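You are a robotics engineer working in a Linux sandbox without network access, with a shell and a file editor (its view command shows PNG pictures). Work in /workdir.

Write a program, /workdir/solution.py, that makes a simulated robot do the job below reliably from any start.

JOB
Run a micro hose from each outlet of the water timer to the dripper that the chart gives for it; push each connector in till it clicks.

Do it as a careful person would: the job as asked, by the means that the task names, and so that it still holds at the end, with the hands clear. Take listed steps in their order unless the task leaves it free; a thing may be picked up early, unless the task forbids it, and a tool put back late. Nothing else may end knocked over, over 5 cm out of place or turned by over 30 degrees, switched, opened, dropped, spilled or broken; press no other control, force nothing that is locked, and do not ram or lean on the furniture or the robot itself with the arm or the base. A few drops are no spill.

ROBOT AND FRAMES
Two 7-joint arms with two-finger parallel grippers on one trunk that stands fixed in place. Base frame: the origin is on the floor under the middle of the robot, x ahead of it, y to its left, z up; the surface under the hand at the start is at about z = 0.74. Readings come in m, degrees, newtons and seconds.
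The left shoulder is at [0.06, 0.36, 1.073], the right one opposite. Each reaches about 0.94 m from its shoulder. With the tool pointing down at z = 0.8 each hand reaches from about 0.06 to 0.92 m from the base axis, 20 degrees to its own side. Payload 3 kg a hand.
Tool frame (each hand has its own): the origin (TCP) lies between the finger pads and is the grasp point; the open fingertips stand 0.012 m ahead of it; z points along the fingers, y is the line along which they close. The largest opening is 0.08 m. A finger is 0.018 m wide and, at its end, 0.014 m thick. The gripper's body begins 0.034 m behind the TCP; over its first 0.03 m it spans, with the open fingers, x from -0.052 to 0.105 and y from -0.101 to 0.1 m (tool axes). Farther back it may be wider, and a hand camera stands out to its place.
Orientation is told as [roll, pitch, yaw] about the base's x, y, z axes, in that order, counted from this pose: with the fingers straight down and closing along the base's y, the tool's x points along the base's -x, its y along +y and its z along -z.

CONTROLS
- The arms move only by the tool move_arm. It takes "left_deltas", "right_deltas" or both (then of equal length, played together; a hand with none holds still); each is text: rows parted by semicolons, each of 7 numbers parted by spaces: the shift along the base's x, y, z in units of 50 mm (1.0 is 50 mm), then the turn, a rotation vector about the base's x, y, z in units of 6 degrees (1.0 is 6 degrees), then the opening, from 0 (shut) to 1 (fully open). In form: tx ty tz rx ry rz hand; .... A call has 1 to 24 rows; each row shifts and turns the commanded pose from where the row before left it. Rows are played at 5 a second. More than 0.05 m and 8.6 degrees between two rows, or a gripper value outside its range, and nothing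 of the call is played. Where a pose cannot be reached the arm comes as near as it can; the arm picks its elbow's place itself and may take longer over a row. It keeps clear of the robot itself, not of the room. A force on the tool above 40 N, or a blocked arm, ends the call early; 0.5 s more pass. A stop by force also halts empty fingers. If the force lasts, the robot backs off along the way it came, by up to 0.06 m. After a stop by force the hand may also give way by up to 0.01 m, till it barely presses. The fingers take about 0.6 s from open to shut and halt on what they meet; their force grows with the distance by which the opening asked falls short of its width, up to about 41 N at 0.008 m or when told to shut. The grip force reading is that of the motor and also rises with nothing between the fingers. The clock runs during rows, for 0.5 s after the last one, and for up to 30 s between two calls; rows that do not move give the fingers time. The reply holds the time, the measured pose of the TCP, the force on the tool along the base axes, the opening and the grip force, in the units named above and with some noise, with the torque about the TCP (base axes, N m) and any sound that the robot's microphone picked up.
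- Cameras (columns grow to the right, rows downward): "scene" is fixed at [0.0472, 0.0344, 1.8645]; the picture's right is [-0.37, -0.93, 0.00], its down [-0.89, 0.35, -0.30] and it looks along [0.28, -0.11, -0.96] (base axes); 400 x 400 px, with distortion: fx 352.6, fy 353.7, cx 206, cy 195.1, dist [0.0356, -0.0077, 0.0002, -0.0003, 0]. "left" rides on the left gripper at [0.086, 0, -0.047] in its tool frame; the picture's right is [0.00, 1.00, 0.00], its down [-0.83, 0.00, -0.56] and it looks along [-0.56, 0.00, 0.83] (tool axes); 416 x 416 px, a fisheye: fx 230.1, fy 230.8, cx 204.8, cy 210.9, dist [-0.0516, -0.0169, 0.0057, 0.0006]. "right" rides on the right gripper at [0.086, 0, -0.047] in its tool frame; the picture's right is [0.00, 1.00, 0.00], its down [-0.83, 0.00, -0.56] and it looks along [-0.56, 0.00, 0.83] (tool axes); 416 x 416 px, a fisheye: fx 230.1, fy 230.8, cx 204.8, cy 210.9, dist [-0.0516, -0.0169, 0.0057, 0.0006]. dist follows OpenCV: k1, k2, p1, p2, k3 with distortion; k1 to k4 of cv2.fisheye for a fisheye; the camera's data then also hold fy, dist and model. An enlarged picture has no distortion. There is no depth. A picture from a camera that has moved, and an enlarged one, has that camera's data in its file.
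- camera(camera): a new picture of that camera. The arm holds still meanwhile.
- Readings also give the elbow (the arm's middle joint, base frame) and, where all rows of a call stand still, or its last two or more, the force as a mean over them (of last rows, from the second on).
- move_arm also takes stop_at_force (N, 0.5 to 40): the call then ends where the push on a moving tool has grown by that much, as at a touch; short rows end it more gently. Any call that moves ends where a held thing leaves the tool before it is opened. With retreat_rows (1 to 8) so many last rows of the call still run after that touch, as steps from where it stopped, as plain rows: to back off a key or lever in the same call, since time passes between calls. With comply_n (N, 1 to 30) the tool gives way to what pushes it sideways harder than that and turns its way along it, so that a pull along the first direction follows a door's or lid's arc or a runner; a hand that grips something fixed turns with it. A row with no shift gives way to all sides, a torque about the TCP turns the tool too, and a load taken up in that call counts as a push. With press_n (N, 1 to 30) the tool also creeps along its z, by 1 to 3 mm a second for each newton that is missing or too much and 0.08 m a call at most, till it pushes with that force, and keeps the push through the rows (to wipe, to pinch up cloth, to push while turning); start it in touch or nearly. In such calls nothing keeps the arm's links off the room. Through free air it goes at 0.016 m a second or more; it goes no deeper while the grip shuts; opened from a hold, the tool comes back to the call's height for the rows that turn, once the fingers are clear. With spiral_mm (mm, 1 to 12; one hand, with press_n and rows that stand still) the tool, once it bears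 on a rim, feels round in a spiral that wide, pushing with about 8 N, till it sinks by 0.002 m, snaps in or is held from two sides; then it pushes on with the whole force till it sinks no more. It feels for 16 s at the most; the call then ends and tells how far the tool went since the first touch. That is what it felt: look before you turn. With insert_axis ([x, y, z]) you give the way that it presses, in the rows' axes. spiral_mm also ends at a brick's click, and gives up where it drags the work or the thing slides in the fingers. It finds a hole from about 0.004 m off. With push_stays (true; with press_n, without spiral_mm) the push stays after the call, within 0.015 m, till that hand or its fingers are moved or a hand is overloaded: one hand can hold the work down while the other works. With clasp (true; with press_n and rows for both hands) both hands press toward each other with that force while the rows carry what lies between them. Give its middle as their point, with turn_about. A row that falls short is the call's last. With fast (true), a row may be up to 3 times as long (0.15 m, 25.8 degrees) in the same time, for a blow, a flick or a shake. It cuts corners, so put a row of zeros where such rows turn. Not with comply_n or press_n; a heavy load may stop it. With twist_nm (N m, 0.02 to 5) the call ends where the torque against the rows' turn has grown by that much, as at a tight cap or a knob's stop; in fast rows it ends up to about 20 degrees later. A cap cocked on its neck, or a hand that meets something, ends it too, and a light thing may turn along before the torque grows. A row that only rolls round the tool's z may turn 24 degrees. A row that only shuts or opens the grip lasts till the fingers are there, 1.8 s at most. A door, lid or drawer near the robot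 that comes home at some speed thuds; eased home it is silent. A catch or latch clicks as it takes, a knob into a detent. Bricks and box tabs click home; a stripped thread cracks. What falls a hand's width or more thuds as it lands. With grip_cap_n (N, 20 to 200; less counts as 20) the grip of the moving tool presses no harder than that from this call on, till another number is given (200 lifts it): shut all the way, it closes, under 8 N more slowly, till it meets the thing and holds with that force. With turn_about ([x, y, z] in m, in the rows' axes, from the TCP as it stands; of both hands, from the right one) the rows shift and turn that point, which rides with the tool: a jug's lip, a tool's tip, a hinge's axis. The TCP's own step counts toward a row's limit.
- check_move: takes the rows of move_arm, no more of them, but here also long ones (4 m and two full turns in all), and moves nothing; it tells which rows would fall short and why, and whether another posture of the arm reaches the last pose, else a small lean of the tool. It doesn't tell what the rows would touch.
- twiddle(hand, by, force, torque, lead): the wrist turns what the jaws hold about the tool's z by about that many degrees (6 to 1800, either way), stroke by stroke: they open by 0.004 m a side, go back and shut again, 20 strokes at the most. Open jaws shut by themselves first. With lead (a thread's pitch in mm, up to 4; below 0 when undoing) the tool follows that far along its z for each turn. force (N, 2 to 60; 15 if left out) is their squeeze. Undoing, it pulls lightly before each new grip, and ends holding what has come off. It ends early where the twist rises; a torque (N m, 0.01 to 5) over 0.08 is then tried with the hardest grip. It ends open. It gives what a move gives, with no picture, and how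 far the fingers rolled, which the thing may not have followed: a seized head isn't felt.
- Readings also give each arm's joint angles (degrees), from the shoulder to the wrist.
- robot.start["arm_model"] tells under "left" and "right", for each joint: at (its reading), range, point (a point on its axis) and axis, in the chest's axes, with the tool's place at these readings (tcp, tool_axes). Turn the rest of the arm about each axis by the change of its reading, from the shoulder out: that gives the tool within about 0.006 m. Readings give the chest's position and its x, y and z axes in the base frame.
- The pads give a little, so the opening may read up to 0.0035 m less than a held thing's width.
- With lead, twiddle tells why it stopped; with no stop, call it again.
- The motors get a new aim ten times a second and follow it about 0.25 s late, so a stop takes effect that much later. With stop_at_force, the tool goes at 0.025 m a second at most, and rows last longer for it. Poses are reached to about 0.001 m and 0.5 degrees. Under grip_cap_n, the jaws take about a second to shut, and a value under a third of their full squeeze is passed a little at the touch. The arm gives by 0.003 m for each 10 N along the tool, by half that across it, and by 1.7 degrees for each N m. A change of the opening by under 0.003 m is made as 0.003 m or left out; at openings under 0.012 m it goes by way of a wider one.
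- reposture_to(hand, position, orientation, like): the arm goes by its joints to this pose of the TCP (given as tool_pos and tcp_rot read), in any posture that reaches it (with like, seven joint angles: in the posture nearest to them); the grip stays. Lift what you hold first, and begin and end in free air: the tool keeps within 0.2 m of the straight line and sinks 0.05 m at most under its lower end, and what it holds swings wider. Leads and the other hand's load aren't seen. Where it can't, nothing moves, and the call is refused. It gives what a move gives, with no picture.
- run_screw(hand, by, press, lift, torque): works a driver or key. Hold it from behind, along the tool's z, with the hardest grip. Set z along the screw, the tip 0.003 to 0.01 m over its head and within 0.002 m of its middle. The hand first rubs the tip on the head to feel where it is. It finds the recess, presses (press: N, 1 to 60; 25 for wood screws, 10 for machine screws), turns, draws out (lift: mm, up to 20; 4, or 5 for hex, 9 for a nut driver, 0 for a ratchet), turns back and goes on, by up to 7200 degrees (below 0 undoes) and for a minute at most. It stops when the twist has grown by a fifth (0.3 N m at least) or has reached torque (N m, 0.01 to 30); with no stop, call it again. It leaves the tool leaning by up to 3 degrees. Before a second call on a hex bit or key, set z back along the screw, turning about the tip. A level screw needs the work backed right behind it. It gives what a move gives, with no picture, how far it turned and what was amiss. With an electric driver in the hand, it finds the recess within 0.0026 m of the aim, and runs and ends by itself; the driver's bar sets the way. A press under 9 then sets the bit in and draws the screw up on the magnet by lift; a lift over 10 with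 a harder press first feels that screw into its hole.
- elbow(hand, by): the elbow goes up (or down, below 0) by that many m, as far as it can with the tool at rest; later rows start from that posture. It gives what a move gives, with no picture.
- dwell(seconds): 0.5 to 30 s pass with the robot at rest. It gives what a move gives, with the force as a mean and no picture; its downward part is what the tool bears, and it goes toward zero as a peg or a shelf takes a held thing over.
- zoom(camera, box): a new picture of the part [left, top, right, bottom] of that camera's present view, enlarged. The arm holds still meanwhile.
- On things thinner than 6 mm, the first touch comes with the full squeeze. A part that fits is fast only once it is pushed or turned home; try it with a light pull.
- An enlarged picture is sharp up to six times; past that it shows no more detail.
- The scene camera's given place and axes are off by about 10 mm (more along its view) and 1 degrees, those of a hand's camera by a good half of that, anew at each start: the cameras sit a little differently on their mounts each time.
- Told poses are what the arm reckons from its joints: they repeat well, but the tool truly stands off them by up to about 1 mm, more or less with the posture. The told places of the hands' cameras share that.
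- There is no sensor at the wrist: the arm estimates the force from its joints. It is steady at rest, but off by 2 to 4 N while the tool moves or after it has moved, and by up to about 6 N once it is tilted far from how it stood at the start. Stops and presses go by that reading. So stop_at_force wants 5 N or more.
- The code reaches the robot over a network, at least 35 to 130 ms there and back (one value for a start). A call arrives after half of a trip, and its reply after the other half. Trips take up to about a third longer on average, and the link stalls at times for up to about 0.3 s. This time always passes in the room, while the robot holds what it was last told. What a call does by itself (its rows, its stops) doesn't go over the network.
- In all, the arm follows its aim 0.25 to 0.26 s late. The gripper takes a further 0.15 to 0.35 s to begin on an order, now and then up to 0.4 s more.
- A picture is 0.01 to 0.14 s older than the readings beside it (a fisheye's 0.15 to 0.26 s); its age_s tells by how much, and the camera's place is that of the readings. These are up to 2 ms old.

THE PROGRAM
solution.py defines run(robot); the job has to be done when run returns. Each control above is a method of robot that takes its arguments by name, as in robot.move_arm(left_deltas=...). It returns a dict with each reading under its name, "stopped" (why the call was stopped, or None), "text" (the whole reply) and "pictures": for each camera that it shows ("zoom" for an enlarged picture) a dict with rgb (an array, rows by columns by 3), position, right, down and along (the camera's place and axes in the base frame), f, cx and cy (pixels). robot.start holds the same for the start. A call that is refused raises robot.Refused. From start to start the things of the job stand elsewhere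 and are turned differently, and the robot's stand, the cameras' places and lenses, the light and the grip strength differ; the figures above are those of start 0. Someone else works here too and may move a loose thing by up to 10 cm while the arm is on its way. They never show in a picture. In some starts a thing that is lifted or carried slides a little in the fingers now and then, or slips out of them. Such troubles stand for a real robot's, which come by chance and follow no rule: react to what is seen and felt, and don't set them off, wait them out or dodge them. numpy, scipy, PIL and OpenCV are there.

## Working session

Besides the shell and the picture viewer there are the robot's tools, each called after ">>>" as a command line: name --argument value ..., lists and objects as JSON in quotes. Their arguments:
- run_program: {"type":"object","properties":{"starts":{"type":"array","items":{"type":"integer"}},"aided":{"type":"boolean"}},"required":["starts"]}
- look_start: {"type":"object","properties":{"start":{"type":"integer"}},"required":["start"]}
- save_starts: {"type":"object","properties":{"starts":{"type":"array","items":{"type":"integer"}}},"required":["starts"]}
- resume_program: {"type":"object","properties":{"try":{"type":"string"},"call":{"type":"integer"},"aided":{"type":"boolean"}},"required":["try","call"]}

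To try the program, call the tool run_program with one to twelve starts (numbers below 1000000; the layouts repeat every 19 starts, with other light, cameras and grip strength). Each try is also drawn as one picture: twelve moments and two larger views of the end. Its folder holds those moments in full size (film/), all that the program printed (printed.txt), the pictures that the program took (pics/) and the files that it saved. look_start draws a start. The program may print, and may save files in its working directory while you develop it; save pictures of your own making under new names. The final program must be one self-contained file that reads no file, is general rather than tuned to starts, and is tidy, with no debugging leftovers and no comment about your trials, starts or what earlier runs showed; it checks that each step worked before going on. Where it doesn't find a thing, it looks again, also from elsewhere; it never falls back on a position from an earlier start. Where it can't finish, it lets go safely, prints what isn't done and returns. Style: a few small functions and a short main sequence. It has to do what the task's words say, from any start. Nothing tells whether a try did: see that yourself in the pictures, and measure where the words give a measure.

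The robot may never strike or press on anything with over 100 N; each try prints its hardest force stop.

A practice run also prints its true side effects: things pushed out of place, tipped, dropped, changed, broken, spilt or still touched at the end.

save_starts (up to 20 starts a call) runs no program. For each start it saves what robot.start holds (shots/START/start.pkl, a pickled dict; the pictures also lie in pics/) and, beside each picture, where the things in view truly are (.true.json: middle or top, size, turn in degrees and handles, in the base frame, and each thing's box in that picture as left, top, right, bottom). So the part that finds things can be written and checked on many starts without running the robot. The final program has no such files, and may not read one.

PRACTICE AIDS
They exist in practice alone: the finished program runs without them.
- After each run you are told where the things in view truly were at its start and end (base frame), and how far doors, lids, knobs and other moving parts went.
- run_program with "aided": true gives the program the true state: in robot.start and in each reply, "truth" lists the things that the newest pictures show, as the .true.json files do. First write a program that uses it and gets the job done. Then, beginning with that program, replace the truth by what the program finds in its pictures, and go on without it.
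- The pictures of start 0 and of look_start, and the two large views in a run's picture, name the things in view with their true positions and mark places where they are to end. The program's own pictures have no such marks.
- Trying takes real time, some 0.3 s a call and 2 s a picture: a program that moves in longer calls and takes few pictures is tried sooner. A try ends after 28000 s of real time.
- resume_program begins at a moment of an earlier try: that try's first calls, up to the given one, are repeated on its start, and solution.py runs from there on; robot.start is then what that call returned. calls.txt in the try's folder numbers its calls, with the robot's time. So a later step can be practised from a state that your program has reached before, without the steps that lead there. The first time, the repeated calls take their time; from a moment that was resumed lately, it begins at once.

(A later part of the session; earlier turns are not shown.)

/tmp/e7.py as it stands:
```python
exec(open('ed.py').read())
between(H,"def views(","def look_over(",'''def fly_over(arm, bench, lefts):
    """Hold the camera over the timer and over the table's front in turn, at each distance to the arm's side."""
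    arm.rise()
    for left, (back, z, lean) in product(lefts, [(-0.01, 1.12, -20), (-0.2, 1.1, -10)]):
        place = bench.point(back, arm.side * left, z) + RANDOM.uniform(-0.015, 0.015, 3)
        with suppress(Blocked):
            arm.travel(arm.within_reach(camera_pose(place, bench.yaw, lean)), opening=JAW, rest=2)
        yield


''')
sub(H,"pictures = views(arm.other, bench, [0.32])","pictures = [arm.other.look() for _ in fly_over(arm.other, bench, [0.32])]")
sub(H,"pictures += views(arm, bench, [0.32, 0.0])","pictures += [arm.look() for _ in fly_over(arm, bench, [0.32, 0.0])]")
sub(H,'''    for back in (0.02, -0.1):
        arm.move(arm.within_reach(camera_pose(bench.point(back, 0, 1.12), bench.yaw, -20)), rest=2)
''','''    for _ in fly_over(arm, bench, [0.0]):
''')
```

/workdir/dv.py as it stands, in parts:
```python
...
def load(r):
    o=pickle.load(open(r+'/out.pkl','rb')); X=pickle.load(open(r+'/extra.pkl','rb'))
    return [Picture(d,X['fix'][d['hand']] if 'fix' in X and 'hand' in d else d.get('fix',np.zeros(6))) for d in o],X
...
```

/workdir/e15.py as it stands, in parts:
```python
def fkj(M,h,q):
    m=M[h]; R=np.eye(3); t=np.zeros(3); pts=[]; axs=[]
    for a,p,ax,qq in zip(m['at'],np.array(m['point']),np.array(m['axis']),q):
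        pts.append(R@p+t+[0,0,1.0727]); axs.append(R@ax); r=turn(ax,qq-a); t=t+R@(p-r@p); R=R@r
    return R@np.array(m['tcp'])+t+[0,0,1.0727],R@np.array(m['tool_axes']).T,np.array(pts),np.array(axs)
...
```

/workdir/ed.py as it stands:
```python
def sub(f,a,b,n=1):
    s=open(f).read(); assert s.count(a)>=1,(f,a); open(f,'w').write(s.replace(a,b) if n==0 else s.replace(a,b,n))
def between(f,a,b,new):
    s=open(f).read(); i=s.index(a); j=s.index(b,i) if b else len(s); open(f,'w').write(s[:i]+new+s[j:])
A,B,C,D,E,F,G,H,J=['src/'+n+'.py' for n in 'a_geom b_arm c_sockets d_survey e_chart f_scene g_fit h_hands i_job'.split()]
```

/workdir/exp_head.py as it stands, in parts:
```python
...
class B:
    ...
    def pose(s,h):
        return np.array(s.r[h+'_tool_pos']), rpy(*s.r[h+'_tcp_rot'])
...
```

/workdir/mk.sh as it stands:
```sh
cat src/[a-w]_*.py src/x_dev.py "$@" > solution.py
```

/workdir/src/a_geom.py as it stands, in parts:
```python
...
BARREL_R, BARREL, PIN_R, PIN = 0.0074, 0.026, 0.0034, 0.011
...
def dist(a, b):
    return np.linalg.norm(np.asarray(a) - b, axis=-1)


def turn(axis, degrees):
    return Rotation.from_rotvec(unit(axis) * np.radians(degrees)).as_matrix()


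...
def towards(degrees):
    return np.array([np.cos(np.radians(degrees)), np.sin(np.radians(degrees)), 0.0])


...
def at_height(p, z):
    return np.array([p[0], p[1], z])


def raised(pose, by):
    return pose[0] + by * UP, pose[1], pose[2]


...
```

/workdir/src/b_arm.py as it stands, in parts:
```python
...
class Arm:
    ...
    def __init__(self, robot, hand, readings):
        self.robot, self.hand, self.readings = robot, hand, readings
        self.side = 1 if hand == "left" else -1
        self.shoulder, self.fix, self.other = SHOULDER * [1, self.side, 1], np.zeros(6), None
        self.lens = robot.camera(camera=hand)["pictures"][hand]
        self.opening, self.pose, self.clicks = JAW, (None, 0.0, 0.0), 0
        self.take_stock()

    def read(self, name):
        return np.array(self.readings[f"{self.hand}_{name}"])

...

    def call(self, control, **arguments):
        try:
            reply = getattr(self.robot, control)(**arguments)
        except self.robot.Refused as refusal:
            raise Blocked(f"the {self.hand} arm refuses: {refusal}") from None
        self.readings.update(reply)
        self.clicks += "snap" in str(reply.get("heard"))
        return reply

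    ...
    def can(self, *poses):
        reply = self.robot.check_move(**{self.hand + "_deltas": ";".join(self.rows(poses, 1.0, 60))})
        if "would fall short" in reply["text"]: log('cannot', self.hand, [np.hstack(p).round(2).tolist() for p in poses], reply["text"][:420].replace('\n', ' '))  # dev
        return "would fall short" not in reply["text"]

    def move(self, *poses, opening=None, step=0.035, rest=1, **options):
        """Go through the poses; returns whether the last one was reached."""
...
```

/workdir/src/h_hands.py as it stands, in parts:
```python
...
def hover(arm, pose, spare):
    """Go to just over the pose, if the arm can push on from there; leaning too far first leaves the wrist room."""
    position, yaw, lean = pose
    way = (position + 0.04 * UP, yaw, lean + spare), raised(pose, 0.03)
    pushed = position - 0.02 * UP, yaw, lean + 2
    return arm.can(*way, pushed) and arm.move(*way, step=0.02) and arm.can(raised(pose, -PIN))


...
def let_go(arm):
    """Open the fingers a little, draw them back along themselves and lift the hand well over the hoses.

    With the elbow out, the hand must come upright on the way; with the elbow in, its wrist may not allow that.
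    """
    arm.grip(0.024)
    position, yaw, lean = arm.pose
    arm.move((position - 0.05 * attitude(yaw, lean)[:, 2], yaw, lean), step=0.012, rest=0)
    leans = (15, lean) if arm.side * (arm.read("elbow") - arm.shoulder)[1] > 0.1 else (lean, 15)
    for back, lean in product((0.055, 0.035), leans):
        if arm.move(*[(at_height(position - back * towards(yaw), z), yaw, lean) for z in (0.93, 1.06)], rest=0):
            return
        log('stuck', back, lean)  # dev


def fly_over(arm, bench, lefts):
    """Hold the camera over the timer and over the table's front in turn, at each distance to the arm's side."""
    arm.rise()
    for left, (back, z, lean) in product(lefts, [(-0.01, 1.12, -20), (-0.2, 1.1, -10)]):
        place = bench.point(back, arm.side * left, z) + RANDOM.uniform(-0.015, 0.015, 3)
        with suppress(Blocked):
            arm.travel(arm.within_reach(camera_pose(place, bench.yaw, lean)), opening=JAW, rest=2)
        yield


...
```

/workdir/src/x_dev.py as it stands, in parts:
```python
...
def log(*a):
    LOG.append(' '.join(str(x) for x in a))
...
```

```bash
cd /workdir && cat src/c_sockets.py src/d_survey.py src/x_dev.py e7.py
```

```text
# ---------------------------------------------------------------- sockets
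def hue_sat_val(rgb):
    return np.moveaxis(cv2.cvtColor(np.ascontiguousarray(rgb, np.float32), cv2.COLOR_RGB2HSV), -1, 0)


def find_timer(picture):
    """Middle and heading (towards the drippers) of the long green body, or None."""
    grid = Grid([0.55, 0, TABLE + 0.033], (0.4, 0.6), 0.002)
    rgb, seen = picture.sample(grid.points)
    hue, sat, val = hue_sat_val(rgb)
    green = seen & (hue > 85) & (hue < 195) & (sat > 0.2) & (val > 0.08)
    green = cv2.morphologyEx(green.astype(np.uint8), cv2.MORPH_CLOSE, np.ones((7, 7), np.uint8))
    for outline in sorted(cv2.findContours(green, cv2.RETR_EXTERNAL, cv2.CHAIN_APPROX_NONE)[0], key=len, reverse=True):
        corners = grid.point(cv2.boxPoints(cv2.minAreaRect(outline))[:, ::-1])
        short, long = sorted(corners[1:3] - corners[:2], key=np.linalg.norm)
        if 0.045 < np.linalg.norm(short) < 0.11 and 0.28 < np.linalg.norm(long) < 0.44:
            return corners.mean(0), heading(short * np.sign(short[0]))
    return None


def ring_scores(picture, grid, dark_top):
    """For each grid point, how well it is the middle of a dark hole in a light ring: (all round, on average).

    The ring may look larger or smaller, as the camera is not quite where it is told to be.
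    """
    rgb, seen = picture.sample(grid.points)
    light = rgb.min(-1)
    n = int(0.008 / grid.step)
    rows, columns = np.mgrid[-n:n + 1, -n:n + 1] * grid.step
    sectors = np.zeros((3, 8, *light.shape))
    for (i, scale), j in product(enumerate((0.93, 1.0, 1.07)), range(8)):
        radius, part = np.hypot(rows, columns) / scale, np.exp(6 * np.cos(np.arctan2(rows, columns) - j * np.pi / 4))
        ring, outside = (part * np.exp(-((radius - r) / 0.0005) ** 2) for r in (RING_R, 1.5 * RING_R))
        hole = part / (1 + np.exp((radius - 0.7 * RING_R) / 0.0002))
        on, within, beyond = (cv2.filter2D(light, -1, kernel / kernel.sum()) for kernel in (ring, hole, outside))
        sectors[i, j] = on - (np.maximum(within, beyond) if dark_top else within)
    return sectors.min(1).max(0) * seen, sectors.mean(1).max(0) * seen


def find_hole(picture, guess, reach, dark_top, least=0.035):
    """Pixel of the socket's hole near the guess, or None."""
    grid = Grid(guess, reach + 0.007, 0.0003)
    if not picture.sample(grid.points[::8, ::8])[1].all():
        return None
    weakest, mean = ring_scores(picture, grid, dark_top)
    weakest = weakest * (dist(grid.points, guess) < reach)
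    cell = np.unravel_index(weakest.argmax(), weakest.shape)
    if least > 0.035: log('hole', '%.3f' % weakest[cell])  # dev
    if weakest[cell] < least:
        return None
    near = dist(grid.points, grid.points[cell]) < 0.0015
    weight = np.maximum(mean - 0.7 * mean[near].max(), 0) * near
    return picture.project(grid.point(ndimage.center_of_mass(weight)))


def row_places(row):
    """The six holes of a row (x, y, z, heading of its normal in radians, pitch), from left to right."""
    return row[:3] + np.outer(np.arange(2.5, -3, -1) * row[4], towards(np.degrees(row[3]) + 90))


def find_row(pictures, row, reach, dark_top):
    """Six evenly spaced holes within reach of the guessed row, or None."""
    grid = Grid(row[:3], (reach, reach + 2.9 * row[4]), 0.0005, np.degrees(row[3]))
    score = np.max([ring_scores(p, grid, dark_top)[0] for p in pictures], 0)
    score = np.clip(ndimage.maximum_filter(score, 15), 0, 0.15)[::4, ::4]
    cells = np.indices(score.shape).astype(float)
    best = (0.4, None)
    for swing, scale in product(np.radians(np.arange(-6, 6.1)), np.arange(0.88, 1.13, 0.02)):
        steps = row_places(np.array([0, 0, 0, swing, scale * row[4] / 4 / grid.step]))[:, :2]
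        found = np.sort([ndimage.map_coordinates(score, cells + s[:, None, None], order=0) for s in steps], 0)
        total = ndimage.uniform_filter(found.sum(0) + 3 * found[0], 2)
        cell = np.unravel_index(total.argmax(), total.shape)
        if total[cell] > best[0] and found[1][cell] > 0.02:
            best = total[cell], np.array([*grid.point(4 * np.array(cell)), row[3] + swing, scale * row[4]])
    return best[1]


def sight(picture, rows, reach):
    """Which sockets of the rows (outlets, then drippers) a picture shows, and at which pixels."""
    sockets = np.vstack([row_places(row) for row in rows])
    pixels = [find_hole(picture, s, reach, dark_top=k < 6) for k, s in enumerate(sockets)]
    seen = [k for k, pixel in enumerate(pixels) if pixel is not None]
    return picture, seen, np.reshape([pixels[k] for k in seen], (-1, 2))


def adjust(sightings, rows, fixes):
    """Fit the rows and the hand cameras' offsets, in place, to the sightings; returns the usual miss."""
    usual = np.array([[TABLE + OUTLET_TOP, OUTLET_PITCH], [TABLE + DRIPPER_TOP, DRIPPER_PITCH]])

    def misses(x):
        for part, values in zip([*rows, *fixes], np.split(x, np.cumsum([len(p) for p in [*rows, *fixes]]))):
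            part[:] = values
        sockets = np.vstack([row_places(row) for row in rows])
        return np.vstack([(p.project(sockets[seen]) - pixels) * dist(sockets[seen], p.position)[:, None] / p.focal
                          for p, seen, pixels in sightings]).ravel()

    def errors(x):
        return np.concatenate([misses(x) / 0.0005, *[fix / np.repeat([0.01, 0.015], 3) for fix in fixes],
                               *[(row[2::2] - u) / [0.005, 0.001] for row, u in zip(rows, usual)]])

    fit = least_squares(errors, np.concatenate([*rows, *fixes]), loss="cauchy", x_scale=0.001)
    return np.median(np.abs(misses(fit.x)))


class Bench:
    """The outlets and drippers, and a frame at the outlets' middle: back, left, and the height over the floor.

    It also keeps how far the job is: the outlets that are done, where the free ends of the hoses that hang
    from drippers were left, and the places at which connectors have been tried in vain.
    """

    def __init__(self, outlets, drippers):
        self.outlets, self.drippers = outlets, drippers
        self.yaw = heading(outlets[0] - outlets[-1]) - 90
        self.axes = turn(UP, self.yaw)
        self.origin = at_height(outlets.mean(0), 0.0)
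        self.table = outlets[0, 2] - OUTLET_TOP
        self.done, self.tails, self.tried = [], {}, []

    def point(self, back, left, z):
        return self.origin + np.stack(np.broadcast_arrays(back, left, z), -1) @ self.axes.T

    def local(self, points):
        return (points - self.origin) @ self.axes

    def tries(self, connector):
        return sum(dist(place, connector.front) < 0.022 for place in self.tried)

    def ground(self, points):
        """The height of the fixed things under the points: table, timer, rack, plants and plugged sockets."""
        back, left, _ = np.moveaxis(self.local(points), -1, 0)
        timer = (back > -0.047) & (back < 0.024) & (left > -0.137) & (left < 0.212)
        tabs = (abs(back + 0.011) < 0.016) & (left > -0.162) & (left < 0.237)
        outlets = (abs(back) < 0.012) & (abs(left) < 0.117)
        rack = (back > 0.05) & (abs(left) < 0.31)
        drippers = rack & (back > 0.06) & (abs(left) < 0.24)
        plants = np.hypot(np.maximum(abs(left) - 0.225, 0), np.maximum(0.14 - back, 0)) < 0.046
        labels = (back > 0.15) & (abs(left) < 0.28)
        parts = [back > 0.25, labels, plants, drippers, outlets, timer, tabs | rack]
        heights = [0.45, 0.19, 0.13, DRIPPER_TOP + BARREL, OUTLET_TOP + BARREL * bool(self.done), 0.034, 0.014]
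        return self.table + np.select(parts, heights)

    def free(self, points):
        return points[..., 2] > self.ground(points) + 0.002


def find_outlets(arm):
    """A first guess of the row of outlets, and the pictures that show it."""
    for place in [(0.5, -0.08, 1.08), (0.62, -0.15, 1.12), (0.42, 0.0, 1.1), (0.5, -0.3, 1.12)]:
        arm.move((np.array(place), 0, 0), rest=2)
        timer = find_timer(arm.look())
        if timer is None:
            continue
        middle, yaw = timer
        middle = at_height(middle + 0.014 * towards(yaw) - 0.044 * towards(yaw + 90), TABLE + OUTLET_TOP)
        arm.aim_at(middle, 0.28, yaw, -5)
        pictures = [arm.look(middle + left * towards(yaw + 90), 0.085) for left in (0.07, -0.07)]
        row = find_row(pictures, np.array([*middle, np.radians(yaw), OUTLET_PITCH]), 0.05, dark_top=True)
        if row is not None:
            return row, pictures
    raise Trouble("the timer's outlets are not in view")


def calibrate(arm, outlets, sightings, fixes):
    """Look at the outlets from several sides, so that their places and the camera's offset come out together."""
    views = [(0, -5, 0.27), (50, 0, 0.25), (0, 25, 0.2), (-50, 0, 0.22), (0, 0, 0.12), (0, 20, 0.12)]
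    for swing, lean, distance in views:
        yaw = np.degrees(outlets[3])
        middle = outlets[:3] + 0.1 * distance * towards(yaw)
        arm.aim_at(middle, distance, yaw + swing * arm.side, lean)
        sightings.append(sight(arm.look(middle, 0.5 * distance), [outlets], 0.017))
        adjust(sightings, [outlets], fixes)


def view_drippers(arm, row, lean):
    """Pictures of the drippers in the middle and on the arm's side."""
    pictures = []
    for pair in row_places(row).reshape(3, 2, 3).mean(1)[::-arm.side][1:]:
        arm.aim_at(pair, 0.3, np.degrees(row[3]), lean)
        pictures.append(arm.look(pair, 0.115))
    return pictures


def survey(arms):
    """Measure the bench and the hand cameras; also gives the drippers' colours."""
    fixes, views = [arm.fix for arm in arms], []
    arms[0].park()
    outlets, pictures = find_outlets(arms[1])
    sightings = [sight(p, [outlets], 0.008) for p in pictures]
    adjust(sightings, [outlets], fixes)
    for lean in (0, -12):
        for arm in arms[::-1]:
            calibrate(arm, outlets, sightings, fixes)
            behind = at_height(outlets[:3] + 0.075 * towards(np.degrees(outlets[3])), TABLE + DRIPPER_TOP)
            guess = np.array([*behind, outlets[3], DRIPPER_PITCH])
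            views += view_drippers(arm, guess, lean)
            arm.park()
        rows = [outlets, find_row(views, guess, 0.05, dark_top=False)]
        if rows[1] is None:
            continue
        for reach in (0.008, 0.004):
            sightings = [sight(p, rows, reach) for p in {*views, *[s[0] for s in sightings]}]
            miss = adjust(sightings, rows, fixes)
        log('survey', miss * 1000, sum(len(s[1]) for s in sightings), *rows, *fixes)  # dev
        if miss < 0.001 and len({k for s in sightings for k in s[1]}) >= 11:
            bench = Bench(*map(row_places, rows))
            return bench, dripper_colours(views, bench.drippers)
    raise Trouble("the sockets could not be measured")


import pickle, time, sys
np.set_printoptions(precision=4, suppress=True, linewidth=200)
LOG, PICS = [], []
def log(*a):
    LOG.append(' '.join(str(x) for x in a))
_look = Arm.look
def _look2(self, *a, **k):
    p = _look(self, *a, **k); d = dict(p.data); d.update(fix=self.fix.copy(), tag=self.hand[0]+' %.0f' % self.readings['time_s'], pose=self.frame, hand=self.hand, opening=self.opening); PICS.append(d); p.index = len(PICS)-1
    return p
Arm.look = _look2
_call = Arm.call
NCALL=[0]
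def _call2(self, control, **k):
    r = _call(self, control, **k); h = self.hand
    if 'time_s' in r:
        extra = [l for l in r['text'].split('\n') if not l.startswith(('left_', 'right_', 'chest', 'time_s', 'left joints', 'right joints', 'stops so far', 'head pan'))]
        log('   ', control[:4], h[0], r['time_s'], r[h+'_tool_pos'], r[h+'_tcp_rot'], 'F', r[h+'_force'], 'w', r[h+'_grip_width'], 'q', [int(round(v)) for v in r[h+'_joint angles']], extra or '')
    return r
Arm.call = _call2
def scene(robot, box=None):
    r = robot.camera(camera='scene') if box is None else robot.zoom(camera='scene', box=[float(v) for v in box])
    d = dict(list(r['pictures'].values())[0]); d['tag'] = 'scene'; PICS.append(d)
def dump(**extra):
    pickle.dump(PICS, open('out.pkl', 'wb')); open('log.txt', 'w').write('\n'.join(LOG)+'\n'); pickle.dump(extra, open('extra.pkl', 'wb'))

ROBOT=[]
PEEK=[True]
def peek(tag, b=None):
    if not PEEK[0]: return
    r=ROBOT[0]; d=dict(r.zoom(camera='scene', box=BOX)['pictures']['zoom']); d['tag']='S '+tag; PICS.append(d); log('peek',len(PICS)-1,tag)
BOX=[30.,30.,370.,370.]
ARMS=[]; WATCH=[False]
def watch(arm,bench,tag):
    if not WATCH[0]: return
    o=ARMS[arm.side>0]
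    if tag=='over': o.place_camera(bench.point(-0.15,-arm.side*0.3,1.0),arm.side*75,45)
    o.look(); PICS[-1]['tag']+=' '+tag
    if tag=='near': o.park()
SECTION=['']
def section(s): SECTION[0]=s; log('===',s)
X = {}
_run = run
def run(robot):
    ROBOT.append(robot)
    try: _run(robot)
    finally: dump(**X)
```

```bash
cd /workdir && sed -n 1,30p kin2.py && cat runs/040_start11/res.txt && python - <<'E'
import pickle,glob,numpy as np
np.set_printoptions(precision=4,suppress=True,linewidth=200)
s=pickle.load(open(sorted(glob.glob('shots/*/start.pkl'))[0],'rb'))
for h in ('left','right'):
    m=s['arm_model'][h]
    for k,v in m.items(): print(h,k,np.array(v).tolist() if not isinstance(v,str) else v)
print([k for k in s])
E
```

```text
exec(open('kin.py').read().split('if __name__')[0])
import json
def fkj(h,q):
    m=M[h]; R=np.eye(3); t=np.zeros(3); pts=[]; axs=[]
    for a,p,ax,qq in zip(m['at'],np.array(m['point']),np.array(m['axis']),q):
        pts.append(R@p+t+CH); axs.append(R@ax)
        r=cv2.Rodrigues(ax/np.linalg.norm(ax)*np.radians(qq-a))[0]; t=t+R@(p-r@p); R=R@r
    P=R@np.array(m['tcp'])+t+CH; axs=np.array(axs)
    return P,R@np.array(m['tool_axes']).T,np.vstack([np.cross(axs,P-np.array(pts)).T,0.2*axs.T]),np.array(pts)
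LO,HI=np.array(M['left']['range']).T
def track(h,q,pose,n=8):
    A=attitude(*pose[1:]); q=np.array(q,float)
    for it in range(n):
        P,R,J,_=fkj(h,q); e=np.concatenate([pose[0]-P,0.2*cv2.Rodrigues(A@R.T)[0][:,0]])
        if np.linalg.norm(e)<3e-4 and it: break
        w=np.ones(7)
        for _ in range(3):
            Jw=J*w; Ji=Jw.T@np.linalg.inv(Jw@Jw.T+1e-4*np.eye(6))
            push=np.radians(np.maximum(LO+15-q,0)-np.maximum(q-HI+15,0))*0.15
            d=np.degrees(Ji@e+(np.eye(7)-Ji@Jw)@push)*w; d*=min(1,15/np.abs(d).max())
            bad=((q+d<LO)|(q+d>HI))&(w>0)
            if not bad.any(): break
            w[bad]=0
        q=np.clip(q+d,LO,HI)
    P,R,J,_=fkj(h,q); e=np.concatenate([pose[0]-P,0.2*cv2.Rodrigues(A@R.T)[0][:,0]])
    return q,np.linalg.norm(e)
def follow(h,q,poses):
    worst=0; marg=99; before=np.hstack(poses[0])
    for pose in map(np.hstack,poses[1:]):
        n=int(max(1,np.ceil(dist(pose[:3],before[:3])/0.03),np.ceil(dist(pose[3:],before[3:])/7)))
0.418 -0.05 O5 y0  g0.241 m0 -62 -60 123 161 4 -32 80 top 1.06 c1 s0 R(z1.01 x0.48)  
0.418 -0.05 D0 y0  g0.288 m4 118 -65 -109 155 -150 72 114 top 1.06 c0 s0  
0.418 -0.05 D0 y0  g0.290 m5 118 -65 -108 154 -148 71 114 top 1.06 c0 s0  
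0.418 -0.1 O3 y0  g0.264 m6 -43 -79 124 153 157 23 -51 top 1.06 c1 s0 R(z1.01 x0.55)  
0.418 -0.1 O3 y0  g0.259 m10 -42 -80 123 154 153 26 -47 top 1.06 c1 s0 R(z1.01 x0.56)  
0.418 -0.1 O3 y0  g0.261 m9 -43 -80 123 154 154 25 -48 top 1.06 c1 s0 R(z1.01 x0.55)  
0.418 -0.1 O5 y0  g0.289 m13 -43 -78 123 148 151 17 -45 top 1.06 c1 s0 R(z1.01 x0.56)  
0.418 -0.15 O3 y-12  g0.261 m10 -49 -77 125 154 153 18 -43 top 1.06 c1 s0 R(z1.01 x0.56)  
0.418 -0.15 O3 y-12  g0.271 m11 -52 -72 123 154 152 18 -49 top 1.06 c1 s0 R(z1.01 x0.56)  
0.418 -0.15 O3 y-12  g0.268 m11 -52 -73 124 154 152 18 -48 top 1.06 c1 s0 R(z1.02 x0.56)  
0.418 -0.15 O3 y-12  g0.259 m10 -48 -77 126 154 154 18 -43 top 1.06 c1 s0 R(z1.01 x0.55)  
0.418 -0.15 O4 y0 SHORT g0.234 m0 -66 -52 121 164 2 -33 72 top 1.06 c1 s0 R(z1.02 x0.48)  
0.418 -0.15 O5 y0  g0.258 m6 -43 -80 124 154 158 24 -52 top 1.06 c1 s0 R(z1.01 x0.55)  
0.418 -0.15 O5 y0  g0.224 m7 -33 -91 129 156 150 30 -30 top 1.06 c1 s0 R(z1.01 x0.55)  
0.418 -0.2 D3 y0  g0.272 m8 103 -64 -110 158 -156 63 109 top 1.06 c0 s0  
0.418 -0.2 D3 y0  g0.270 m7 102 -66 -110 158 -156 64 108 top 1.06 c0 s0  
0.418 -0.2 O3 y-36  g0.306 m17 -69 -65 129 146 146 -1 -36 top 0.94 c1 s4 R(z0.93 x0.59)  
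0.418 -0.2 O3 y-36  g0.306 m17 -69 -64 128 147 146 -1 -36 top 0.94 c1 s4 R(z0.93 x0.59)  
0.418 -0.2 O3 y-36  g0.304 m23 -71 -61 128 148 141 0 -34 top 0.93 c1 s4 R(z0.93 x0.60)  
0.418 -0.2 O3 y-36  g0.300 m20 -68 -66 129 147 143 -1 -31 top 0.93 c1 s4 R(z0.93 x0.60)  
0.418 -0.2 O5 y-24  g0.249 m19 -48 -79 128 154 127 18 -7 top 1.06 c1 s0 R(z1.01 x0.56)  
0.418 -0.2 O5 y-24  g0.247 m18 -47 -80 129 154 128 16 -6 top 1.06 c1 s0 R(z1.01 x0.56)  
0.418 -0.2 O5 y-24  g0.243 m18 -46 -81 128 155 127 19 -5 top 1.06 c1 s0 R(z1.01 x0.56)  
0.468 -0.2 O3 y0  g0.213 m0 -49 -98 128 158 163 46 -48 top 1.06 c1 s0 R(z1.01 x0.53)  
0.468 -0.2 O3 y0  g0.265 m0 -66 -74 118 156 163 40 -78 top 1.06 c1 s0 R(z1.01 x0.54)  
0.468 -0.2 O5 y0  g0.266 m1 -56 -82 121 154 162 34 -64 top 1.06 c1 s0 R(z1.01 x0.54)  
left at [6.97, 13.16, 4.73, 111.89, -1.31, 55.0, 12.33]
left range [[-164.0, 164.0], [-99.0, 99.0], [-164.0, 164.0], [6.0, 174.0], [-164.0, 164.0], [-33.0, 179.0], [-209.0, 119.0]]
left point [[0.06, 0.36, 0.0], [0.06, 0.36, 0.0], [0.1314, 0.3513, 0.3077], [0.21, 0.3348, 0.289], [0.564, 0.2594, 0.1363], [0.564, 0.2594, 0.1363], [0.6499, 0.2406, 0.0293]]
left axis [[0.0, 0.0, -1.0], [0.1214, 0.9926, 0.0], [-0.2259, 0.0276, -0.9738], [0.2006, 0.9795, -0.0188], [-0.8003, 0.1749, 0.5735], [0.2135, 0.9769, 0.0], [0.0, 0.0, 1.0]]
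left slides [False, False, False, False, False, False, False]
left tcp [0.6499, 0.2406, -0.0707]
left tool_axes [[-1.0, -0.0001, 0.0], [-0.0001, 1.0, 0.0], [0.0, 0.0, -1.0]]
right at [7.4, -9.7, 5.49, 140.73, 1.2, 48.99, 12.07]
right range [[-164.0, 164.0], [-99.0, 99.0], [-164.0, 164.0], [6.0, 174.0], [-164.0, 164.0], [-33.0, 179.0], [-209.0, 119.0]]
right point [[0.06, -0.36, 0.0], [0.06, -0.36, 0.0], [0.0072, -0.3669, 0.3115], [0.0865, -0.3486, 0.3253], [0.4223, -0.2754, 0.1352], [0.4223, -0.2754, 0.1352], [0.5082, -0.2571, 0.0281]]
right axis [[0.0, 0.0, 1.0], [-0.1288, 0.9917, 0.0], [-0.1671, -0.0217, 0.9857], [-0.2217, 0.975, -0.0161], [0.7374, 0.1568, -0.657], [-0.2083, 0.9781, -0.0004], [-0.001, -0.0006, -1.0]]
right slides [False, False, False, False, False, False, False]
right tcp [0.5081, -0.2572, -0.0719]
right tool_axes [[-1.0, 0.0007, 0.001], [0.0007, 1.0, -0.0006], [-0.001, -0.0006, -1.0]]
['stopped', 'text', 'time_s', 'left_tool_pos', 'left_tcp_rot', 'left_force', 'left_torque', 'left_grip_width', 'left_finger_force', 'left_joint angles', 'left_elbow', 'right_tool_pos', 'right_tcp_rot', 'right_force', 'right_torque', 'right_grip_width', 'right_finger_force', 'right_joint angles', 'right_elbow', 'chest position', 'chest axes', 'pictures', 'arm_model']
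```

```bash
cd /workdir && cat > g1.py <<'E'
exec(open('kin3.py').read())
def gaps(h,q):
    P,R,J,pts=fkj(h,q); s=1 if h=='left' else -1
    ax=J[3:,4]/0.2; w=pts[4]; e=pts[3]; e2=w+ax*((e-w)@ax)
    col=np.array([[0.06,0.36*s,z] for z in np.linspace(0.78,1.073,15)])
    d=np.linalg.norm(np.linspace(e2,w,30)[:,None]-col,axis=-1); i,j=np.unravel_index(d.argmin(),d.shape)
    d2=np.linalg.norm(np.linspace(e,w,30)[:,None]-col,axis=-1)
    lev=np.linalg.norm((np.linspace(e,w,30)-col[0])[:,:2],axis=-1)
    return d.min(),i/29,col[j,2],d2.min(),lev.min(),np.linalg.norm((w-col[0])[:2]),e[2],w[2]
rows=[]
for r in sorted(glob.glob('runs/02[89]*')+glob.glob('runs/034*')):
    L=open(r+'/log.txt').read().split('\n'); sec=''
    for i,l in enumerate(L):
        if l.startswith('==='): sec=l[4:]
        if l.startswith('slid'):
            m=re.match(r'\s+move (\w) \S+ (\[.*?\]) (\[.*?\]) F .* q (\[.*?\])',next(L[k] for k in range(i,0,-1) if L[k].strip().startswith('move')))
            h='left' if m[1]=='l' else 'right'; q=np.array(eval(m[4]))
            j=next((k for k in range(i,len(L)) if L[k].startswith(('scene','===','peek'))),len(L))
            ps=[k for k in range(i,j) if L[k].startswith('pressed')]
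            if not ps: continue
            m2=re.match(r'\s+move (\w) \S+ (\[.*?\]) (\[.*?\]) F .* q (\[.*?\])',L[ps[-1]-1]); q2=np.array(eval(m2[4]))
            rows.append((gaps(h,q2),gaps(h,q),r[5:],sec,h[0],q2,'leant' in ' '.join(L[i:j])))
rows.sort(key=lambda r:r[0][0])
print(len(rows))
for g2,g,r,sec,h,q,le in rows[:16]: print(r,sec,h,'press',' '.join('%.3f'%v for v in g2),'| hover %.3f %.3f %.3f'%(g[0],g[3],g[4]),q.tolist(),'LEANT'*le)
E
python g1.py
```

```text
355
034_start78 O3 r press 0.215 0.793 0.906 0.198 0.198 0.227 1.032 0.889 | hover 0.224 0.205 0.205 [-40, -88, 129, 160, 162, 34, -46] LEANT
028_start40 O3 r press 0.241 0.828 0.906 0.223 0.223 0.249 1.054 0.873 | hover 0.244 0.225 0.225 [-43, -84, 129, 155, 155, 20, -36] 
029_start59 O4 r press 0.246 0.897 0.947 0.229 0.229 0.248 1.182 0.930 | hover 0.246 0.222 0.222 [-57, -62, 122, 161, 7, -19, 89] 
029_start54 O5 r press 0.249 0.828 0.989 0.228 0.228 0.255 1.180 0.956 | hover 0.259 0.230 0.228 [100, -64, -115, 162, -164, 63, 112] 
028_start53 O5 r press 0.253 0.897 0.968 0.233 0.233 0.255 1.215 0.943 | hover 0.248 0.222 0.219 [-66, -56, 120, 161, -6, -32, 82] 
029_start38 O5 r press 0.254 0.862 0.989 0.233 0.233 0.258 1.207 0.948 | hover 0.246 0.222 0.222 [-65, -58, 118, 161, -12, -32, 88] 
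034_start72 O5 r press 0.254 0.862 0.989 0.233 0.233 0.258 1.207 0.948 | hover 0.241 0.217 0.217 [-64, -58, 118, 161, -12, -31, 88] 
029_start59 O5 r press 0.255 0.793 0.926 0.235 0.235 0.264 1.075 0.892 | hover 0.258 0.235 0.235 [-43, -81, 125, 155, 158, 26, -50] 
028_start51 O5 r press 0.255 0.862 0.989 0.233 0.233 0.258 1.212 0.949 | hover 0.246 0.222 0.222 [-65, -57, 118, 161, -11, -31, 87] 
029_start43 O5 r press 0.255 0.862 0.989 0.233 0.233 0.258 1.212 0.949 | hover 0.246 0.222 0.222 [-65, -57, 118, 161, -11, -31, 86] 
034_start76 O5 r press 0.255 0.862 0.989 0.233 0.233 0.258 1.212 0.949 | hover 0.246 0.222 0.222 [-65, -57, 118, 161, -11, -32, 86] 
034_start78 O4 r press 0.256 0.862 0.989 0.234 0.234 0.259 1.231 0.950 | hover 0.247 0.222 0.221 [-62, -53, 119, 161, -1, -19, 86] 
029_start59 O3 r press 0.256 0.828 0.926 0.238 0.238 0.262 1.096 0.890 | hover 0.254 0.235 0.235 [-50, -77, 126, 155, 125, 19, -8] 
029_start54 O3 r press 0.257 0.793 1.010 0.234 0.234 0.264 1.197 0.961 | hover 0.259 0.230 0.225 [93, -61, -114, 161, -165, 56, 110] 
034_start78 O5 r press 0.259 0.793 0.926 0.239 0.239 0.269 1.075 0.890 | hover 0.259 0.236 0.236 [-43, -81, 125, 154, 160, 24, -52] 
028_start40 O5 r press 0.260 0.793 0.947 0.239 0.239 0.269 1.101 0.910 | hover 0.258 0.235 0.235 [-46, -77, 122, 156, 150, 28, -49] 
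```

```bash
cd /workdir && cp -r src src_old7 && python - <<'E'
exec(open('ed.py').read())
sub(B,'''        self.lens = robot.camera(camera=hand)["pictures"][hand]
''','''        self.lens, self.model = robot.camera(camera=hand)["pictures"][hand], robot.start["arm_model"][hand]
''')
sub(B,'''    def call(self, control, **arguments):
''','''    def cramped(self):
        """Whether the forearm is about to touch the column that carries the arm."""
        points, turns = np.array(self.model["point"]), self.read("joint angles") - self.model["at"]
        wrist = points[4]
        for j in (3, 2, 1, 0):
            wrist = points[j] + turn(self.model["axis"][j], turns[j]) @ (wrist - points[j])
        log('room', '%.3f' % dist(np.linspace(self.read("elbow"), wrist)[:, :2], self.shoulder[:2]).min())  # dev
        return dist(np.linspace(self.read("elbow"), wrist)[:, :2], self.shoulder[:2]).min() < 0.214

    def call(self, control, **arguments):
''')
sub(H,'''    return arm.can(*way, pushed) and arm.move(*way, step=0.02) and arm.can(raised(pose, -PIN))
''','''    return arm.can(*way, pushed) and arm.move(*way, step=0.02) and not arm.cramped() and arm.can(raised(pose, -PIN))
''')
between(H,'''    for back, lean in product((0.055, 0.035), leans):''','''def fly_over''','''    for back, lean in product((0.055, 0.035), leans):
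        if arm.pose[0][2] < 1.0:
            heights = np.maximum((0.93, 1.06), arm.pose[0][2])
            arm.move(*[(at_height(position - back * towards(yaw), z), yaw, lean) for z in heights], rest=0)
            if arm.pose[0][2] < 1.0: log('stuck', back, lean)  # dev


''')
E
cat > c1.py <<'E'
CASES=[(0.418,-0.15,'O3 O3 O4 O4 O5 O5 O5 O5'),(0.418,-0.2,'O3 O3 O4 O4 O5'),(0.468,-0.2,'O3 O3 O3 O3 O4 O5 O5'),(0.418,-0.05,'O5 O5 O0 O1 O2')]
E
sh mk.sh e15.py c1.py; cat sm.sh; cat lg.sh
```

```text
for r in runs/$1; do echo -n "${r#runs/}: "; grep -E "^(===|sunk|pushed|LAID|TROUBLE)|left the tool|thud|leant" $r/log.txt | awk '/^===/{printf " | %s",$2} /^sunk/{printf " s%s",($NF=="True"?"*":"")} /^pushed/{printf "p%s",($NF=="True"?"*":"")} /^LAID/{printf " L"} /^TROUBLE/{printf " T"} /left the tool/{printf " SLIP"} /thud/{printf " THUD"} /leant/{printf " LEANT"}'; echo; done
# usage: lg.sh RUNDIR_GLOB [width] -> log without plain moves
f=$(ls -d runs/$1)/log.txt
grep -v -E "^    (move|repo).*\] $" $f | sed -E "s/Connector\(front=array\(//; s/\), way=array\(/ /; s/\)\)//; s/the commanded pose.*//; s/  +/ /g" | cut -c1-${2:-230}
```

>>> run_program --starts '[11]'

```text
start 11: the program ran to its end; ended at 772 s after 509 calls; force stops 0; side effects: none; picture: runs/041_start11/film.png
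truly, at the start (base frame, m): micro hose middle [0.493, 0.163, 0.746]; hose connector middle [0.459, 0.342, 0.747], turned -67.0 degrees; hose connector middle [0.5, -0.022, 0.747], turned -174.0 degrees; micro hose middle [0.506, -0.344, 0.744]; hose connector middle [0.48, -0.161, 0.747], turned -176.0 degrees; hose connector middle [0.538, -0.527, 0.747], turned -170.0 degrees; micro hose middle [0.494, 0.202, 0.746]; hose connector middle [0.519, 0.387, 0.747], turned 178.0 degrees; hose connector middle [0.454, 0.02, 0.747], turned -138.0 degrees; micro hose middle [0.569, -0.244, 0.746]; hose connector middle [0.497, -0.074, 0.747], turned -164.0 degrees; hose connector middle [0.683, -0.384, 0.748], turned -39.0 degrees; micro hose middle [0.579, 0.235, 0.744]; hose connector middle [0.601, 0.42, 0.747], turned 173.0 degrees; hose connector middle [0.558, 0.049, 0.747], turned 173.0 degrees; micro hose middle [0.603, -0.294, 0.744]
truly, at the end (base frame, m): micro hose middle [0.493, 0.163, 0.746]; hose connector middle [0.459, 0.342, 0.747], turned -67.0 degrees; hose connector middle [0.5, -0.022, 0.747], turned -174.0 degrees; micro hose middle [0.506, -0.344, 0.744]; hose connector middle [0.48, -0.161, 0.747], turned -176.0 degrees; hose connector middle [0.538, -0.527, 0.747], turned -170.0 degrees; micro hose middle [0.494, 0.202, 0.746]; hose connector middle [0.519, 0.387, 0.747], turned 178.0 degrees; hose connector middle [0.454, 0.02, 0.747], turned -138.0 degrees; micro hose middle [0.569, -0.244, 0.746]; hose connector middle [0.497, -0.074, 0.747], turned -164.0 degrees; hose connector middle [0.683, -0.384, 0.748], turned -39.0 degrees; micro hose middle [0.579, 0.235, 0.744]; hose connector middle [0.601, 0.42, 0.747], turned 173.0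 degrees; hose connector middle [0.558, 0.049, 0.747], turned 173.0 degrees; micro hose middle [0.603, -0.294, 0.744]
```

```bash
cd /workdir && cat runs/041_start11/res.txt; grep -E "^(===|room)" runs/041_start11/log.txt | awk '/^===/{printf "\n%s %s %s:",$2,$3,$4} /^room/{printf " %s",$2}'
```

```text
0.418 -0.15 O3 y-12  g0.258 m11 -48 -78 126 154 153 18 -41 top 1.06 c1 s0 R(z1.01 x0.56)  
0.418 -0.15 O3 y-12  g0.260 m10 -49 -77 126 154 153 18 -43 top 1.06 c1 s0 R(z1.01 x0.55)  
0.418 -0.15 O4 y-12  g0.250 m13 -60 -55 123 160 11 -19 79 top 1.06 c0 s0  
0.418 -0.15 O4 y-12  g0.248 m13 -57 -60 121 160 6 -19 88 top 1.06 c0 s0 R(z1.05 x0.41)  
0.418 -0.15 O5 y0  g0.255 m9 -42 -80 124 155 154 26 -48 top 1.06 c1 s0 R(z1.01 x0.55)  
0.418 -0.15 O5 y0  g0.257 m8 -43 -80 124 155 155 25 -50 top 1.06 c1 s0 R(z1.01 x0.55)  
0.418 -0.15 O5 y0  g0.253 m13 -42 -80 123 156 151 28 -45 top 1.06 c1 s0 R(z1.02 x0.56)  
0.418 -0.15 O5 y0  g0.253 m11 -42 -80 123 156 153 27 -46 top 1.06 c1 s0 refused R(z1.01 x0.56) R(z1.09 x0.38)  
0.418 -0.2 O3 y-36  g0.301 m20 -68 -65 129 147 144 -1 -32 top 1.03 c1 s0 R(z0.98 x0.56)  
0.418 -0.2 O3 y-36  g0.305 m22 -71 -62 128 148 142 0 -35 top 1.03 c1 s0 R(z0.98 x0.56)  
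0.418 -0.2 O4 y0  g0.279 m10 -43 -79 123 150 154 20 -48 top 1.06 c1 s0 R(z1.01 x0.56)  
0.418 -0.2 O4 y0  g0.277 m11 -42 -79 124 150 152 20 -46 top 1.06 c1 s0 R(z1.01 x0.56)  
0.418 -0.2 O5 y-24  g0.245 m17 -47 -81 130 154 128 15 -5 top 1.06 c1 s0 R(z1.01 x0.56)  
0.468 -0.2 O3 y0  g0.213 m0 -49 -98 128 158 163 46 -48 top 1.06 c1 s0 R(z1.01 x0.53)  
0.468 -0.2 O3 y0  g0.213 m0 -49 -98 128 158 163 46 -48 top 1.06 c1 s0 R(z1.01 x0.53)  
0.468 -0.2 O3 y0  g0.272 m2 -68 -70 117 156 162 38 -82 top 1.06 c1 s0 R(z1.02 x0.54)  
0.468 -0.2 O3 y0  g0.213 m0 -49 -98 128 158 163 46 -48 top 1.06 c0 s1 R(z1.09 x0.38)  
0.468 -0.2 O4 y0  g0.303 m17 -51 -82 119 146 147 26 -47 top 1.06 c0 s0 R(z1.09 x0.37)  
0.468 -0.2 O5 y0  g0.271 m2 -58 -80 120 153 161 34 -66 top 1.06 c1 s0 R(z1.01 x0.55)  
0.468 -0.2 O5 y0  g0.271 m4 -58 -80 119 154 160 35 -65 top 1.06 c1 s0 R(z1.01 x0.55)  
0.418 -0.05 O5 y0  g0.240 m0 -62 -60 124 161 5 -33 78 top 1.06 c1 s0 R(z1.01 x0.48)  
0.418 -0.05 O5 y0  g0.244 m0 -64 -58 123 161 3 -32 78 top 1.06 c1 s0 R(z1.01 x0.48)  
0.418 -0.05 O0 y0  g0.310 m17 -54 -62 118 149 -6 -16 92 top 1.06 c0 s0  
0.418 -0.05 O1 y0  g0.359 m26 122 60 -59 136 -7 -4 92 top 1.06 c0 s0 R(z0.91 x0.43)  
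0.418 -0.05 O2 y0  g0.290 m9 -54 -67 113 153 -22 -24 107 top 1.06 c0 s0  

0.418 -0.15 O3: 0.241
0.418 -0.15 O3: 0.243
0.418 -0.15 O4: 0.212 0.222
0.418 -0.15 O4: 0.212 0.222
0.418 -0.15 O5: 0.232
0.418 -0.15 O5: 0.231
0.418 -0.15 O5: 0.231
0.418 -0.15 O5: 0.233
0.418 -0.2 O3: 0.271
0.418 -0.2 O3: 0.266
0.418 -0.2 O4: 0.250
0.418 -0.2 O4: 0.249
0.418 -0.2 O5: 0.228
0.468 -0.2 O3: 0.226
0.468 -0.2 O3: 0.224
0.468 -0.2 O3: 0.242
0.468 -0.2 O3: 0.228
0.468 -0.2 O4: 0.270
0.468 -0.2 O5: 0.245
0.468 -0.2 O5: 0.244
0.418 -0.05 O5: 0.219
0.418 -0.05 O5: 0.219
0.418 -0.05 O0: 0.261
0.418 -0.05 O1: 0.277
0.418 -0.05 O2: 0.253
```

```bash
cd /workdir && for r in 034_start78 034_start73; do echo "## $r"; awk '/^=== O3/{f=1} /^=== O1/{f=0} f' runs/$r/log.txt | awk '/^held/{f=1} /^peek/{f=0} f' | tail -22 | sed -E 's/  +/ /g' | cut -c1-210; done
```

```text
## 034_start78
held 146 [17.0602 -1.7761 24.2683] 48.8 0.92 0.0137
 move r 967.5 [0.3919, -0.3465, 0.9903] [-0.3, 10.3, 4.9] F [1.1, 0.0, 0.1] w 0.0137 q [4, -26, -2, 156, -2, 60, -1] 
 move r 969.8 [0.3394, -0.1952, 1.0001] [0.2, -0.3, 0.1] F [1.4, -0.8, -0.4] w 0.0137 q [17, -37, 14, 164, 11, 53, 22] 
 move r 972.3 [0.3598, -0.255, 0.9194] [0.0, -19.7, -0.2] F [1.2, 1.0, 0.3] w 0.0136 q [-30, -78, 82, 174, 90, 61, -27] 
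cannot right [[0.41, -0.26, 0.85, -0.1, 54.0], [0.41, -0.26, 0.84, -0.1, 47.0], [0.41, -0.26, 0.79, -0.1, 49.0]] right hand would fall short: row 1 (row 1: joint 4 at its end (1 is at the shoulder); short by 0.
 move r 973.1 [0.3597, -0.2548, 0.9195] [0.0, -19.7, -0.2] F [1.1, 0.9, 0.3] w 0.0136 q [-30, -78, 82, 174, 90, 61, -27] ['right hand out of reach, approached as far as the arm can: row 1 (row 1: joint 4 at its
 move r 975.2 [0.4118, -0.2557, 0.8426] [0.0, -47.1, -0.3] F [0.2, 1.1, -0.3] w 0.0136 q [-40, -82, 119, 164, 150, 35, -47] 
slid 147 [-0.0809 -0.1845 -3.3032] 0.86 0.0136
 move r 976.8 [0.4111, -0.2551, 0.8145] [0.0, -47.1, -0.3] F [1.2, 1.0, -0.3] w 0.0136 q [-44, -81, 123, 161, 156, 33, -51] 
 move r 982.2 [0.4101, -0.2557, 0.8016] [1.2, -49.3, -0.7] F [-0.6, 5.1, -0.3] w 0.0136 q [-40, -88, 129, 160, 162, 34, -46] ['the right tool went since the first touch: [-0.0011, -0.0005, -0.0077]', 'the right
pressed 20 [-0.6 5.1 -0.3] 4
 move r 983.2 [0.4101, -0.2557, 0.8016] [1.1, -49.3, -0.6] F [-1.0, 4.9, -0.5] w 0.0136 q [-40, -88, 129, 160, 162, 34, -46] ['the right forearm leant on something, up to 45 N', 'hardest press of base, trunk or
sunk [0.3462 0.0211 9.9126] 2.3 48.8 True
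 move r 984.5 [0.4103, -0.2557, 0.8018] [0.7, -49.2, -0.2] F [1.4, 1.3, 0.2] w 0.0237 q [-40, -88, 129, 160, 161, 34, -46] ['the right forearm leant on something, up to 44 N', 'hardest press of base, trunk or a
 move r 986.1 [0.4104, -0.2552, 0.8024] [0.7, -49.3, -0.1] F [1.1, 0.3, -0.4] w 0.0237 q [-40, -88, 129, 160, 161, 34, -46] ['the right forearm leant on something, up to 45 N', 'hardest press of base, trunk or 
 move r 986.8 [0.4109, -0.2556, 0.8032] [0.5, -49.3, 0.1] F [1.2, 0.1, -0.2] w 0.0237 q [-40, -88, 129, 160, 161, 34, -46] ['the right forearm leant on something, up to 46 N', 'hardest press of base, trunk or a
## 034_start73
 move r 1013.3 [0.3906, -0.246, 0.9995] [0.3, -0.1, 0.1] F [1.2, 0.0, -0.3] w 0.0135 q [12, -30, 7, 160, 5, 50, 15] 
 move r 1015.4 [0.4084, -0.3052, 0.9199] [-0.3, -20.1, 0.2] F [-0.7, 1.7, 1.8] w 0.0135 q [17, -21, -18, 173, -44, 9, 41] 
 move r 1018.4 [0.4609, -0.3062, 0.8553] [-0.2, -54.1, 0.3] F [-0.3, 1.3, 1.0] w 0.0135 q [87, -49, -102, 164, -162, 51, 119] 
 move r 1019.5 [0.4615, -0.3052, 0.8455] [0.2, -46.8, 0.1] F [-0.5, 1.2, 0.4] w 0.0135 q [88, -51, -103, 162, -152, 47, 110] 
slid 147 [-0.0415 -0.0937 -3.6426] 0.85 0.0135
 move r 1021.2 [0.4607, -0.3056, 0.817] [0.1, -46.8, -0.3] F [-0.4, 0.5, 2.1] w 0.0135 q [91, -59, -110, 161, -158, 52, 107] 
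 move r 1031.7 [0.4581, -0.3056, 0.8081] [1.2, -50.0, -1.7] F [1.8, 3.3, 0.8] w 0.0135 q [91, -61, -114, 162, -165, 55, 110] ['right hand out of reach, approached as far as the arm can: row 3 (row 3: joint 5, 7
pressed 20 [1.8 3.3 0.8] 3
 move r 1032.7 [0.4581, -0.3053, 0.8082] [0.0, -50.2, -0.7] F [0.8, 2.1, 0.0] w 0.0135 q [94, -56, -113, 162, -164, 55, 114] 
sunk [ 1.5492 -0.0989 6.03 ] 3.2 52.3 False
 move r 1033.9 [0.4581, -0.3053, 0.8082] [-0.1, -50.2, -0.7] F [1.0, 1.9, 0.5] w 0.0216 q [94, -57, -113, 162, -164, 55, 114] 
 move r 1035.5 [0.4617, -0.3065, 0.8085] [0.2, -42.6, 0.0] F [-0.6, 0.3, -0.6] w 0.0216 q [92, -58, -111, 159, -152, 50, 104] 
 move r 1036.8 [0.4612, -0.3058, 0.8086] [0.3, -42.6, 0.0] F [-1.0, 1.1, 0.3] w 0.0138 q [92, -60, -111, 159, -152, 50, 103] 
regrip 0.0138 [-1. 1.1 0.3]
 move r 1038.6 [0.4605, -0.3052, 0.8029] [0.1, -43.4, 0.2] F [-1.2, -1.3, 26.5] w 0.0138 q [93, -60, -113, 159, -155, 51, 104] ['heard: snap']
pressed 30 [-1.2 -1.3 26.5] 4
 move r 1039.8 [0.4607, -0.3052, 0.803] [0.1, -42.6, 0.2] F [-3.0, 1.7, 1.0] w 0.0138 q [91, -64, -113, 160, -154, 53, 99] 
pushed [-7.3332 0.3014 17.8367] True
 move r 1041.0 [0.4616, -0.3055, 0.8033] [-0.5, -42.8, 0.2] F [0.3, 0.4, 0.9] w 0.0237 q [91, -64, -112, 160, -154, 53, 100] 
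 move r 1042.8 [0.4267, -0.3056, 0.8395] [0.1, -43.0, -0.2] F [1.0, 0.9, 1.7] w 0.0237 q [81, -60, -104, 168, -150, 52, 99] 
 move r 1044.4 [0.414, -0.3053, 0.8674] [0.1, -34.1, -0.2] F [0.3, 1.0, 1.2] w 0.0237 q [76, -31, -86, 165, -130, 28, 109] ["right hand out of reach, approached as far as the arm can: row 2 (row 2: the arm woul
 move r 1045.2 [0.414, -0.3057, 0.8673] [0.1, -34.2, -0.2] F [0.4, 0.8, 1.4] w 0.0237 q [76, -31, -86, 165, -130, 28, 109] ["right hand out of reach, approached as far as the arm can: row 1 (row 1: the arm woul
```

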